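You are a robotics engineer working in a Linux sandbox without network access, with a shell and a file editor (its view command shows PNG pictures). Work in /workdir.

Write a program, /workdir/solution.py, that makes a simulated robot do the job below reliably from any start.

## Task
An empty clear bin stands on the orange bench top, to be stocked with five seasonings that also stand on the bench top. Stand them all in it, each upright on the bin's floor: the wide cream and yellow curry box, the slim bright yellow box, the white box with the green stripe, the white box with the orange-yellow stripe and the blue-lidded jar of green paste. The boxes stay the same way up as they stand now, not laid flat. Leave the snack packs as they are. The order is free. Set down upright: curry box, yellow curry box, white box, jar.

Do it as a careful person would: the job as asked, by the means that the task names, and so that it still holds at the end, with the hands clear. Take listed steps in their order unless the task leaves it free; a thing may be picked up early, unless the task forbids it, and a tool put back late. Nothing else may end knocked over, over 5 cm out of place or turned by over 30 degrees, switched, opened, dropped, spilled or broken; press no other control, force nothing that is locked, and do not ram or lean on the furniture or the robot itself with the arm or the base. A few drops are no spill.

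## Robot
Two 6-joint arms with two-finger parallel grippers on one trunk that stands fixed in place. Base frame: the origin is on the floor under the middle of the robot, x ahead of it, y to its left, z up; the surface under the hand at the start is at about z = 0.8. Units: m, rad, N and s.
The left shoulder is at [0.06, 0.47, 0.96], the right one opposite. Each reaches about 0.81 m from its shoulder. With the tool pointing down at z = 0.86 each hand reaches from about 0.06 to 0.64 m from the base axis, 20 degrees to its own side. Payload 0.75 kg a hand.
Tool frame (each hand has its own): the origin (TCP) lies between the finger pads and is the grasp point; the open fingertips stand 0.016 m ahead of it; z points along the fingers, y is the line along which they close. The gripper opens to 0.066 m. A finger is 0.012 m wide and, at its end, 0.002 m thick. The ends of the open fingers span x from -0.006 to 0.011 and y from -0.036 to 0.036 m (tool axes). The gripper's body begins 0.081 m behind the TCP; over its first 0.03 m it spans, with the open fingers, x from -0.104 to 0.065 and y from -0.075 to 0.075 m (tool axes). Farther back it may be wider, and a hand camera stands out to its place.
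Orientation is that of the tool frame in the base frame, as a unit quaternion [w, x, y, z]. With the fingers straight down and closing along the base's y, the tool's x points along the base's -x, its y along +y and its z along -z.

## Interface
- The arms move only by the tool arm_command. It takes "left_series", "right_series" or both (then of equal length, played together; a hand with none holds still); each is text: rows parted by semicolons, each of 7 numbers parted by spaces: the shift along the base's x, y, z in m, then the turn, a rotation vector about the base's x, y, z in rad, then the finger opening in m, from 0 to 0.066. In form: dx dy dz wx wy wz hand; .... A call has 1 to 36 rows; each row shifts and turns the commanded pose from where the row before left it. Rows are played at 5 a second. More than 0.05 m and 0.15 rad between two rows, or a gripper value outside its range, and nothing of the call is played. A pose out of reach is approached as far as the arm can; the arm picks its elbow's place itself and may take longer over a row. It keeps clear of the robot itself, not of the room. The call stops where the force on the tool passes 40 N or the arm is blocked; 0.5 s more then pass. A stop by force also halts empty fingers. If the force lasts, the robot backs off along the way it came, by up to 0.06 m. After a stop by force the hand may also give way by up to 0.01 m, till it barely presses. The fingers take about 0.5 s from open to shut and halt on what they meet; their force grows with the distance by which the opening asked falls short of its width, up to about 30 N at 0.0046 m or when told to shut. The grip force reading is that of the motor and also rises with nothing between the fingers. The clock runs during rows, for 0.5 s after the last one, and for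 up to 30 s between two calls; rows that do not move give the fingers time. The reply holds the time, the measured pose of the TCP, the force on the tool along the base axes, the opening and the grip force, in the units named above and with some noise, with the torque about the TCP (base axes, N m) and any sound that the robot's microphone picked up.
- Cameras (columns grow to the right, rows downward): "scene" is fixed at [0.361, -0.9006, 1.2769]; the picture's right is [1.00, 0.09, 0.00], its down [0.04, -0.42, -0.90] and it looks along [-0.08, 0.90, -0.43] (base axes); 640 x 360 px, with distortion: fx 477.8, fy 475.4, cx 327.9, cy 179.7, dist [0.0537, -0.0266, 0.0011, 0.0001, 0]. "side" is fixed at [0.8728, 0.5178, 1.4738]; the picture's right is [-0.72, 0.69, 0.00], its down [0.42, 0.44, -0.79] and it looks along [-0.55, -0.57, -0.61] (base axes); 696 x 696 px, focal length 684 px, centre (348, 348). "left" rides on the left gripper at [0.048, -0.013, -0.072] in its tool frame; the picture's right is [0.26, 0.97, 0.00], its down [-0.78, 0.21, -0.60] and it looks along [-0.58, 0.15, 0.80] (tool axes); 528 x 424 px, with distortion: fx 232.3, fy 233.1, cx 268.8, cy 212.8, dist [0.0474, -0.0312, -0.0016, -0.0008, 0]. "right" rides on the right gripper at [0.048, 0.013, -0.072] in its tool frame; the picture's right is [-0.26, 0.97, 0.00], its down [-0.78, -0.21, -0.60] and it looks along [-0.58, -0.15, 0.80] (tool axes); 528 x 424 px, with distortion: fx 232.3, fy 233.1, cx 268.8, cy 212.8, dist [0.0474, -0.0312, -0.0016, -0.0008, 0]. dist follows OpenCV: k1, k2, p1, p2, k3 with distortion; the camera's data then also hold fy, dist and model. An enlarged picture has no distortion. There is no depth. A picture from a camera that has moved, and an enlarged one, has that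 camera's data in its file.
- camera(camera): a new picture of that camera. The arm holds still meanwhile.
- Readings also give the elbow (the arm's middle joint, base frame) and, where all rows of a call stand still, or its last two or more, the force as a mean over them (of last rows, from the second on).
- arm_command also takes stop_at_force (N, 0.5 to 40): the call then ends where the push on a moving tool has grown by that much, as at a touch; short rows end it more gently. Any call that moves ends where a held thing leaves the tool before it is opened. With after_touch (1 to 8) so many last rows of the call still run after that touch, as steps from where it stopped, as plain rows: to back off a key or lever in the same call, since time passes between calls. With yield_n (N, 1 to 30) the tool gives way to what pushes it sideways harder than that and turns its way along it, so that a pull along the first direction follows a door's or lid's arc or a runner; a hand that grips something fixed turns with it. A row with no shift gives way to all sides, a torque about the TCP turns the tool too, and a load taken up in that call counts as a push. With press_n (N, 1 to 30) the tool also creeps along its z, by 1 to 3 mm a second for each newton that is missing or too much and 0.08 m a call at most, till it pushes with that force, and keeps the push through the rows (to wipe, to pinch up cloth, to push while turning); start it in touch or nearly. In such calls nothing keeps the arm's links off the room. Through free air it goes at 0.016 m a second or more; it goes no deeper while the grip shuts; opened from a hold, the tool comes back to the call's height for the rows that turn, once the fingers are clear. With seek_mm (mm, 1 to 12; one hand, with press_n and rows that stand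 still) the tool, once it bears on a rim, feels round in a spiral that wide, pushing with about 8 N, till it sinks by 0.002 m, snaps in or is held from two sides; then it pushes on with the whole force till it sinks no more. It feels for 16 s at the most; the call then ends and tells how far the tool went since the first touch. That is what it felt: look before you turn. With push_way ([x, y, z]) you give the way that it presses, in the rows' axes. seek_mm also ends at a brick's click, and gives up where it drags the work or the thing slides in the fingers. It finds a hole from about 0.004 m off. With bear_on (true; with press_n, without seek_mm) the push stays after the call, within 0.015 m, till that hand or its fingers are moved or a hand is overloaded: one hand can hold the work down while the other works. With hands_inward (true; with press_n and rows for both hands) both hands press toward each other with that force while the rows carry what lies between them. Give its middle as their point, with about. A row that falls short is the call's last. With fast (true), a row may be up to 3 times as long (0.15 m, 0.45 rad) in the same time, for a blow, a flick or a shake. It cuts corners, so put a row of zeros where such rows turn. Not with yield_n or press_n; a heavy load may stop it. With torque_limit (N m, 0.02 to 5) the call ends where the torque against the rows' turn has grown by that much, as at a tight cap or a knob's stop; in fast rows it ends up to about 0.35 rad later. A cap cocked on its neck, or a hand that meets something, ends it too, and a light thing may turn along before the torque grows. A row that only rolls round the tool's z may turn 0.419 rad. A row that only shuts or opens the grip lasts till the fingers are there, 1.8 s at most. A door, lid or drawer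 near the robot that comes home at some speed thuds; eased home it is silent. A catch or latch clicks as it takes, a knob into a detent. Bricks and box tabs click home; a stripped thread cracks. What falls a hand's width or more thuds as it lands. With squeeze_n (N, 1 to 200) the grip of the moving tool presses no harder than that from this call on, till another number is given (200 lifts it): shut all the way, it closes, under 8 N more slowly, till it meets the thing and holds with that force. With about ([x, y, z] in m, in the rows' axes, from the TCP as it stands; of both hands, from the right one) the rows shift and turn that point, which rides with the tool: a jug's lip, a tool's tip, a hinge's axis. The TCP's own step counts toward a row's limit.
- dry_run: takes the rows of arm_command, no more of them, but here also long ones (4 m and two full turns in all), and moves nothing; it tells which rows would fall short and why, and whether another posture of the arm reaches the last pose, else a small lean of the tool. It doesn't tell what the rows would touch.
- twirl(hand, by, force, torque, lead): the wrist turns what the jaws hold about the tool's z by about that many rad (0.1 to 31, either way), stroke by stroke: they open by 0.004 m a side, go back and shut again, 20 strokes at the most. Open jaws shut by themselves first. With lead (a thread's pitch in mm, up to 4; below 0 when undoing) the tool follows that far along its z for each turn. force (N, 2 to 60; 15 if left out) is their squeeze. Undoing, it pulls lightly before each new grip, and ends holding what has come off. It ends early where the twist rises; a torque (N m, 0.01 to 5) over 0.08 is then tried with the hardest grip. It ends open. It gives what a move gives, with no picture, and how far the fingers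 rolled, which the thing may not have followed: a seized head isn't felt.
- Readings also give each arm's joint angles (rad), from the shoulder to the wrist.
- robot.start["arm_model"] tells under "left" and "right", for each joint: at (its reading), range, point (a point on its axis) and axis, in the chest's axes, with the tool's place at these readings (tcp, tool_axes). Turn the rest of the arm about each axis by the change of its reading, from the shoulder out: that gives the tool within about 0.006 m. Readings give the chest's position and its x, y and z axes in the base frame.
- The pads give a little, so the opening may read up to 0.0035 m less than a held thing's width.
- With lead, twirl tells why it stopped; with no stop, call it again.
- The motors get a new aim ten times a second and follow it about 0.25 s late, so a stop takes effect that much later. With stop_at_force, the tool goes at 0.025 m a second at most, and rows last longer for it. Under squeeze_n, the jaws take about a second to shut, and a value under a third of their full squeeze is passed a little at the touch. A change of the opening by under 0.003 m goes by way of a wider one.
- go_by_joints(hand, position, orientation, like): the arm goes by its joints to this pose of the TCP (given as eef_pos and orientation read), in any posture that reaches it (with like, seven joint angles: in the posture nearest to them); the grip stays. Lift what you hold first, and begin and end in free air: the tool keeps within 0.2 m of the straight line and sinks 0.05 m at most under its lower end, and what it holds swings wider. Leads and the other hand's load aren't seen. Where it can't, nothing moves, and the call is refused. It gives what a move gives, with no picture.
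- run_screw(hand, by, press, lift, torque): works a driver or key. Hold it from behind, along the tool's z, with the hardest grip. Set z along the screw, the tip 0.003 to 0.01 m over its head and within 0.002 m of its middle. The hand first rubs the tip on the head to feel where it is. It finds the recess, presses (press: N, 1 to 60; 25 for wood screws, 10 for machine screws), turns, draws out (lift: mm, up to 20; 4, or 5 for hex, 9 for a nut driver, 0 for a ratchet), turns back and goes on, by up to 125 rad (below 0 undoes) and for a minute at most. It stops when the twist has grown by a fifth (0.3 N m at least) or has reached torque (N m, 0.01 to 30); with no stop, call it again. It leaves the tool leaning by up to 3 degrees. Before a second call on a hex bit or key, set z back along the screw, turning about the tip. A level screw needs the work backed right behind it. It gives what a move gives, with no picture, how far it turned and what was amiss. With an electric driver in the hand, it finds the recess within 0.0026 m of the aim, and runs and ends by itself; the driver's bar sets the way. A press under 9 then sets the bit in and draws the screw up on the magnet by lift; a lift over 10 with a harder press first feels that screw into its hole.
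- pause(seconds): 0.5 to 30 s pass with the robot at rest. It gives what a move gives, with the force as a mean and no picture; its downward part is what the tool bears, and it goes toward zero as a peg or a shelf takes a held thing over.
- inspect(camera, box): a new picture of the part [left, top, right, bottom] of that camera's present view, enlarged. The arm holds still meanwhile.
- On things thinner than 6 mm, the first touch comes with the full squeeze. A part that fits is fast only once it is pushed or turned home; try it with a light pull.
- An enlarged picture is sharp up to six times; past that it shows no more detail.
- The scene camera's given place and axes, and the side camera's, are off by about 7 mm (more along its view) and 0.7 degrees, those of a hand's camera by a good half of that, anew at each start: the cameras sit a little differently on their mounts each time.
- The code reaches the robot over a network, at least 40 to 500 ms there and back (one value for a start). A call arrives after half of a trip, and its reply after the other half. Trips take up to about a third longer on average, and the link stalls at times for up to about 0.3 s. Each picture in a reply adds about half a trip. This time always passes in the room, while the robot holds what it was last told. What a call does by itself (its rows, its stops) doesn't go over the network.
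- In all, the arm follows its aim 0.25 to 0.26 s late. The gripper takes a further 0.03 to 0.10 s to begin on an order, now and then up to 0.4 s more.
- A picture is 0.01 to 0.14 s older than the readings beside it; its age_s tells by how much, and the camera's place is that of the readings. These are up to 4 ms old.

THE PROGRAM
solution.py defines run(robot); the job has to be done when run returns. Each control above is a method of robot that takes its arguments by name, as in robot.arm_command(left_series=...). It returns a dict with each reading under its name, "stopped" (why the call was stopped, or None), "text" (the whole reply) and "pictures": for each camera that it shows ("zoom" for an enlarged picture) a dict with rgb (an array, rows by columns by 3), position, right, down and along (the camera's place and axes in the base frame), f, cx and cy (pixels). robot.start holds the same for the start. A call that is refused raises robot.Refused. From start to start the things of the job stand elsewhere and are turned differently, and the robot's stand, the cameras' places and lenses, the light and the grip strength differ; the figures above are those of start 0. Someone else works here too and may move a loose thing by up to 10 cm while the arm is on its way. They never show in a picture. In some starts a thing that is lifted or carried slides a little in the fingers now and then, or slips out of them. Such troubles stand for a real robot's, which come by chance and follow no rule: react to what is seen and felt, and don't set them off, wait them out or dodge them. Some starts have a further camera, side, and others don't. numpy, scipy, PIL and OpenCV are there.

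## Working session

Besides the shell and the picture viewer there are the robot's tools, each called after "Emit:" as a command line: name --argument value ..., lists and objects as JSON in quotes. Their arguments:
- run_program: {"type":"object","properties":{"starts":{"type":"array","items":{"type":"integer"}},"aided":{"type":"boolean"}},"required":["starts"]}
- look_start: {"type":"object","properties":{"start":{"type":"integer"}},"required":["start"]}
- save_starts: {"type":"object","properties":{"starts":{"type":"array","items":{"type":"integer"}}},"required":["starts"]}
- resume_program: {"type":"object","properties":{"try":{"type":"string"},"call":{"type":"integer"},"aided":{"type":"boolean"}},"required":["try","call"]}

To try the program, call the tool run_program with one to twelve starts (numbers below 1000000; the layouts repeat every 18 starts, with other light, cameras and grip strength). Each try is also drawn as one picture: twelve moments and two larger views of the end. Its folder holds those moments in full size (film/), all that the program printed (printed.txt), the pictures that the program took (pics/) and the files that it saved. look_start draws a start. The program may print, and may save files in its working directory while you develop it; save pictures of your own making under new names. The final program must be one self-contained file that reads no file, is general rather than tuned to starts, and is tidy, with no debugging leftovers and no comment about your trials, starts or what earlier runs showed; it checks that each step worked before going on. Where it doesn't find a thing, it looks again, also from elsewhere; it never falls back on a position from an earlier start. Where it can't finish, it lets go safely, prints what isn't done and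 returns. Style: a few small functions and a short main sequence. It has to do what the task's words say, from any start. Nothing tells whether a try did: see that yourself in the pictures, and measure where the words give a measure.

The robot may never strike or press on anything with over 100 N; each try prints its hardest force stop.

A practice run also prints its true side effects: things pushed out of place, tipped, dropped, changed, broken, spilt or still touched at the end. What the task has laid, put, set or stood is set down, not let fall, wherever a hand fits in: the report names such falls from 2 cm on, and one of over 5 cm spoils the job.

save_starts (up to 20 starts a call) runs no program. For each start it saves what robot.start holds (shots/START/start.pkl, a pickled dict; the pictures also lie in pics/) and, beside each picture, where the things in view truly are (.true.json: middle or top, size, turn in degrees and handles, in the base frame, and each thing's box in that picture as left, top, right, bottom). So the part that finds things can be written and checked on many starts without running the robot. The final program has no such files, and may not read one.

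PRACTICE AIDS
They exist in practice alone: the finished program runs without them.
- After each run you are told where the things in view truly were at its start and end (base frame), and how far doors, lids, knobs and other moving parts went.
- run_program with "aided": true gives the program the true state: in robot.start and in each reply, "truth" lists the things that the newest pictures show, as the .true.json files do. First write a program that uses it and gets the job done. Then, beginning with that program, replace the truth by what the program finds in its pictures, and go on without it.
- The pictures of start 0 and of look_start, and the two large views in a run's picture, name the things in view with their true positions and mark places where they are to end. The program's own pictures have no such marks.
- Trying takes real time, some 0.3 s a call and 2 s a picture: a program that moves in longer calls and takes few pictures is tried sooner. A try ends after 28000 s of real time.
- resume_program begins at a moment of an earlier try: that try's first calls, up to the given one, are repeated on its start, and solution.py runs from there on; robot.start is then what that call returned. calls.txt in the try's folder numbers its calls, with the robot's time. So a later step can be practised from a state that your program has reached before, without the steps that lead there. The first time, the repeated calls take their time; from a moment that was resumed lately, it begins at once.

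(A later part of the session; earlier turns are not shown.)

View /workdir/dev/ends24.png

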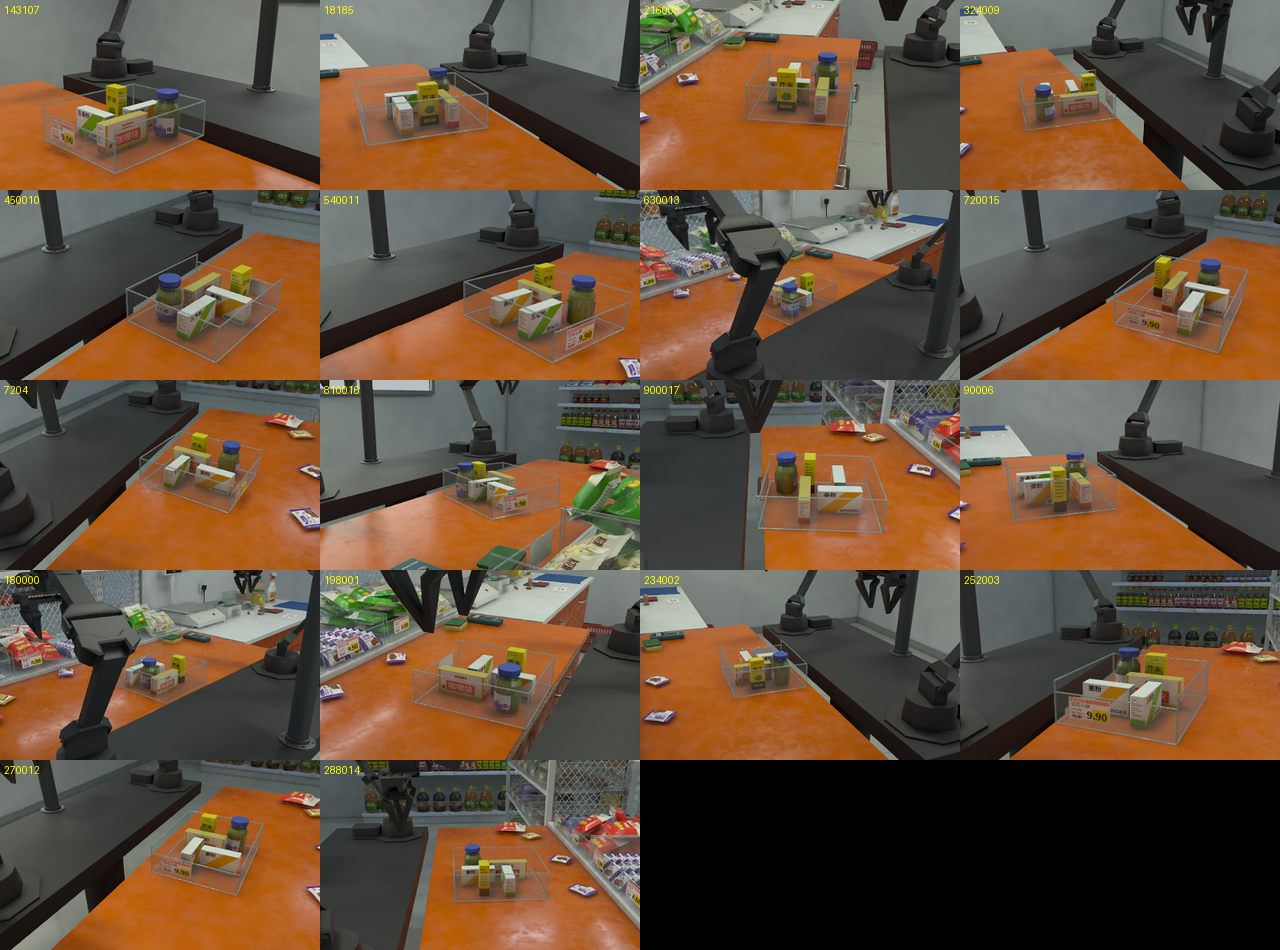

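View /workdir/dev/jars.png

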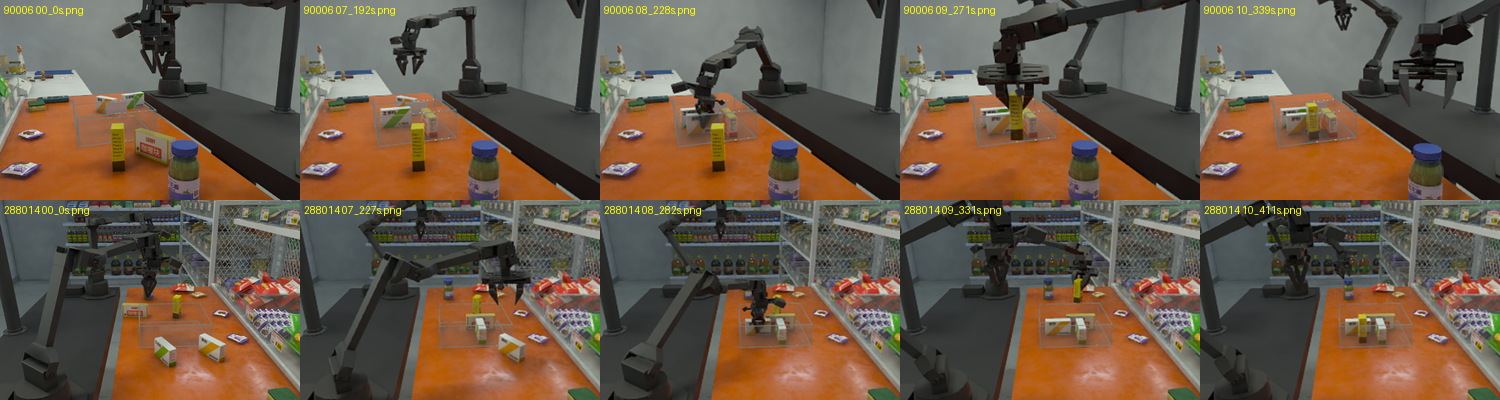

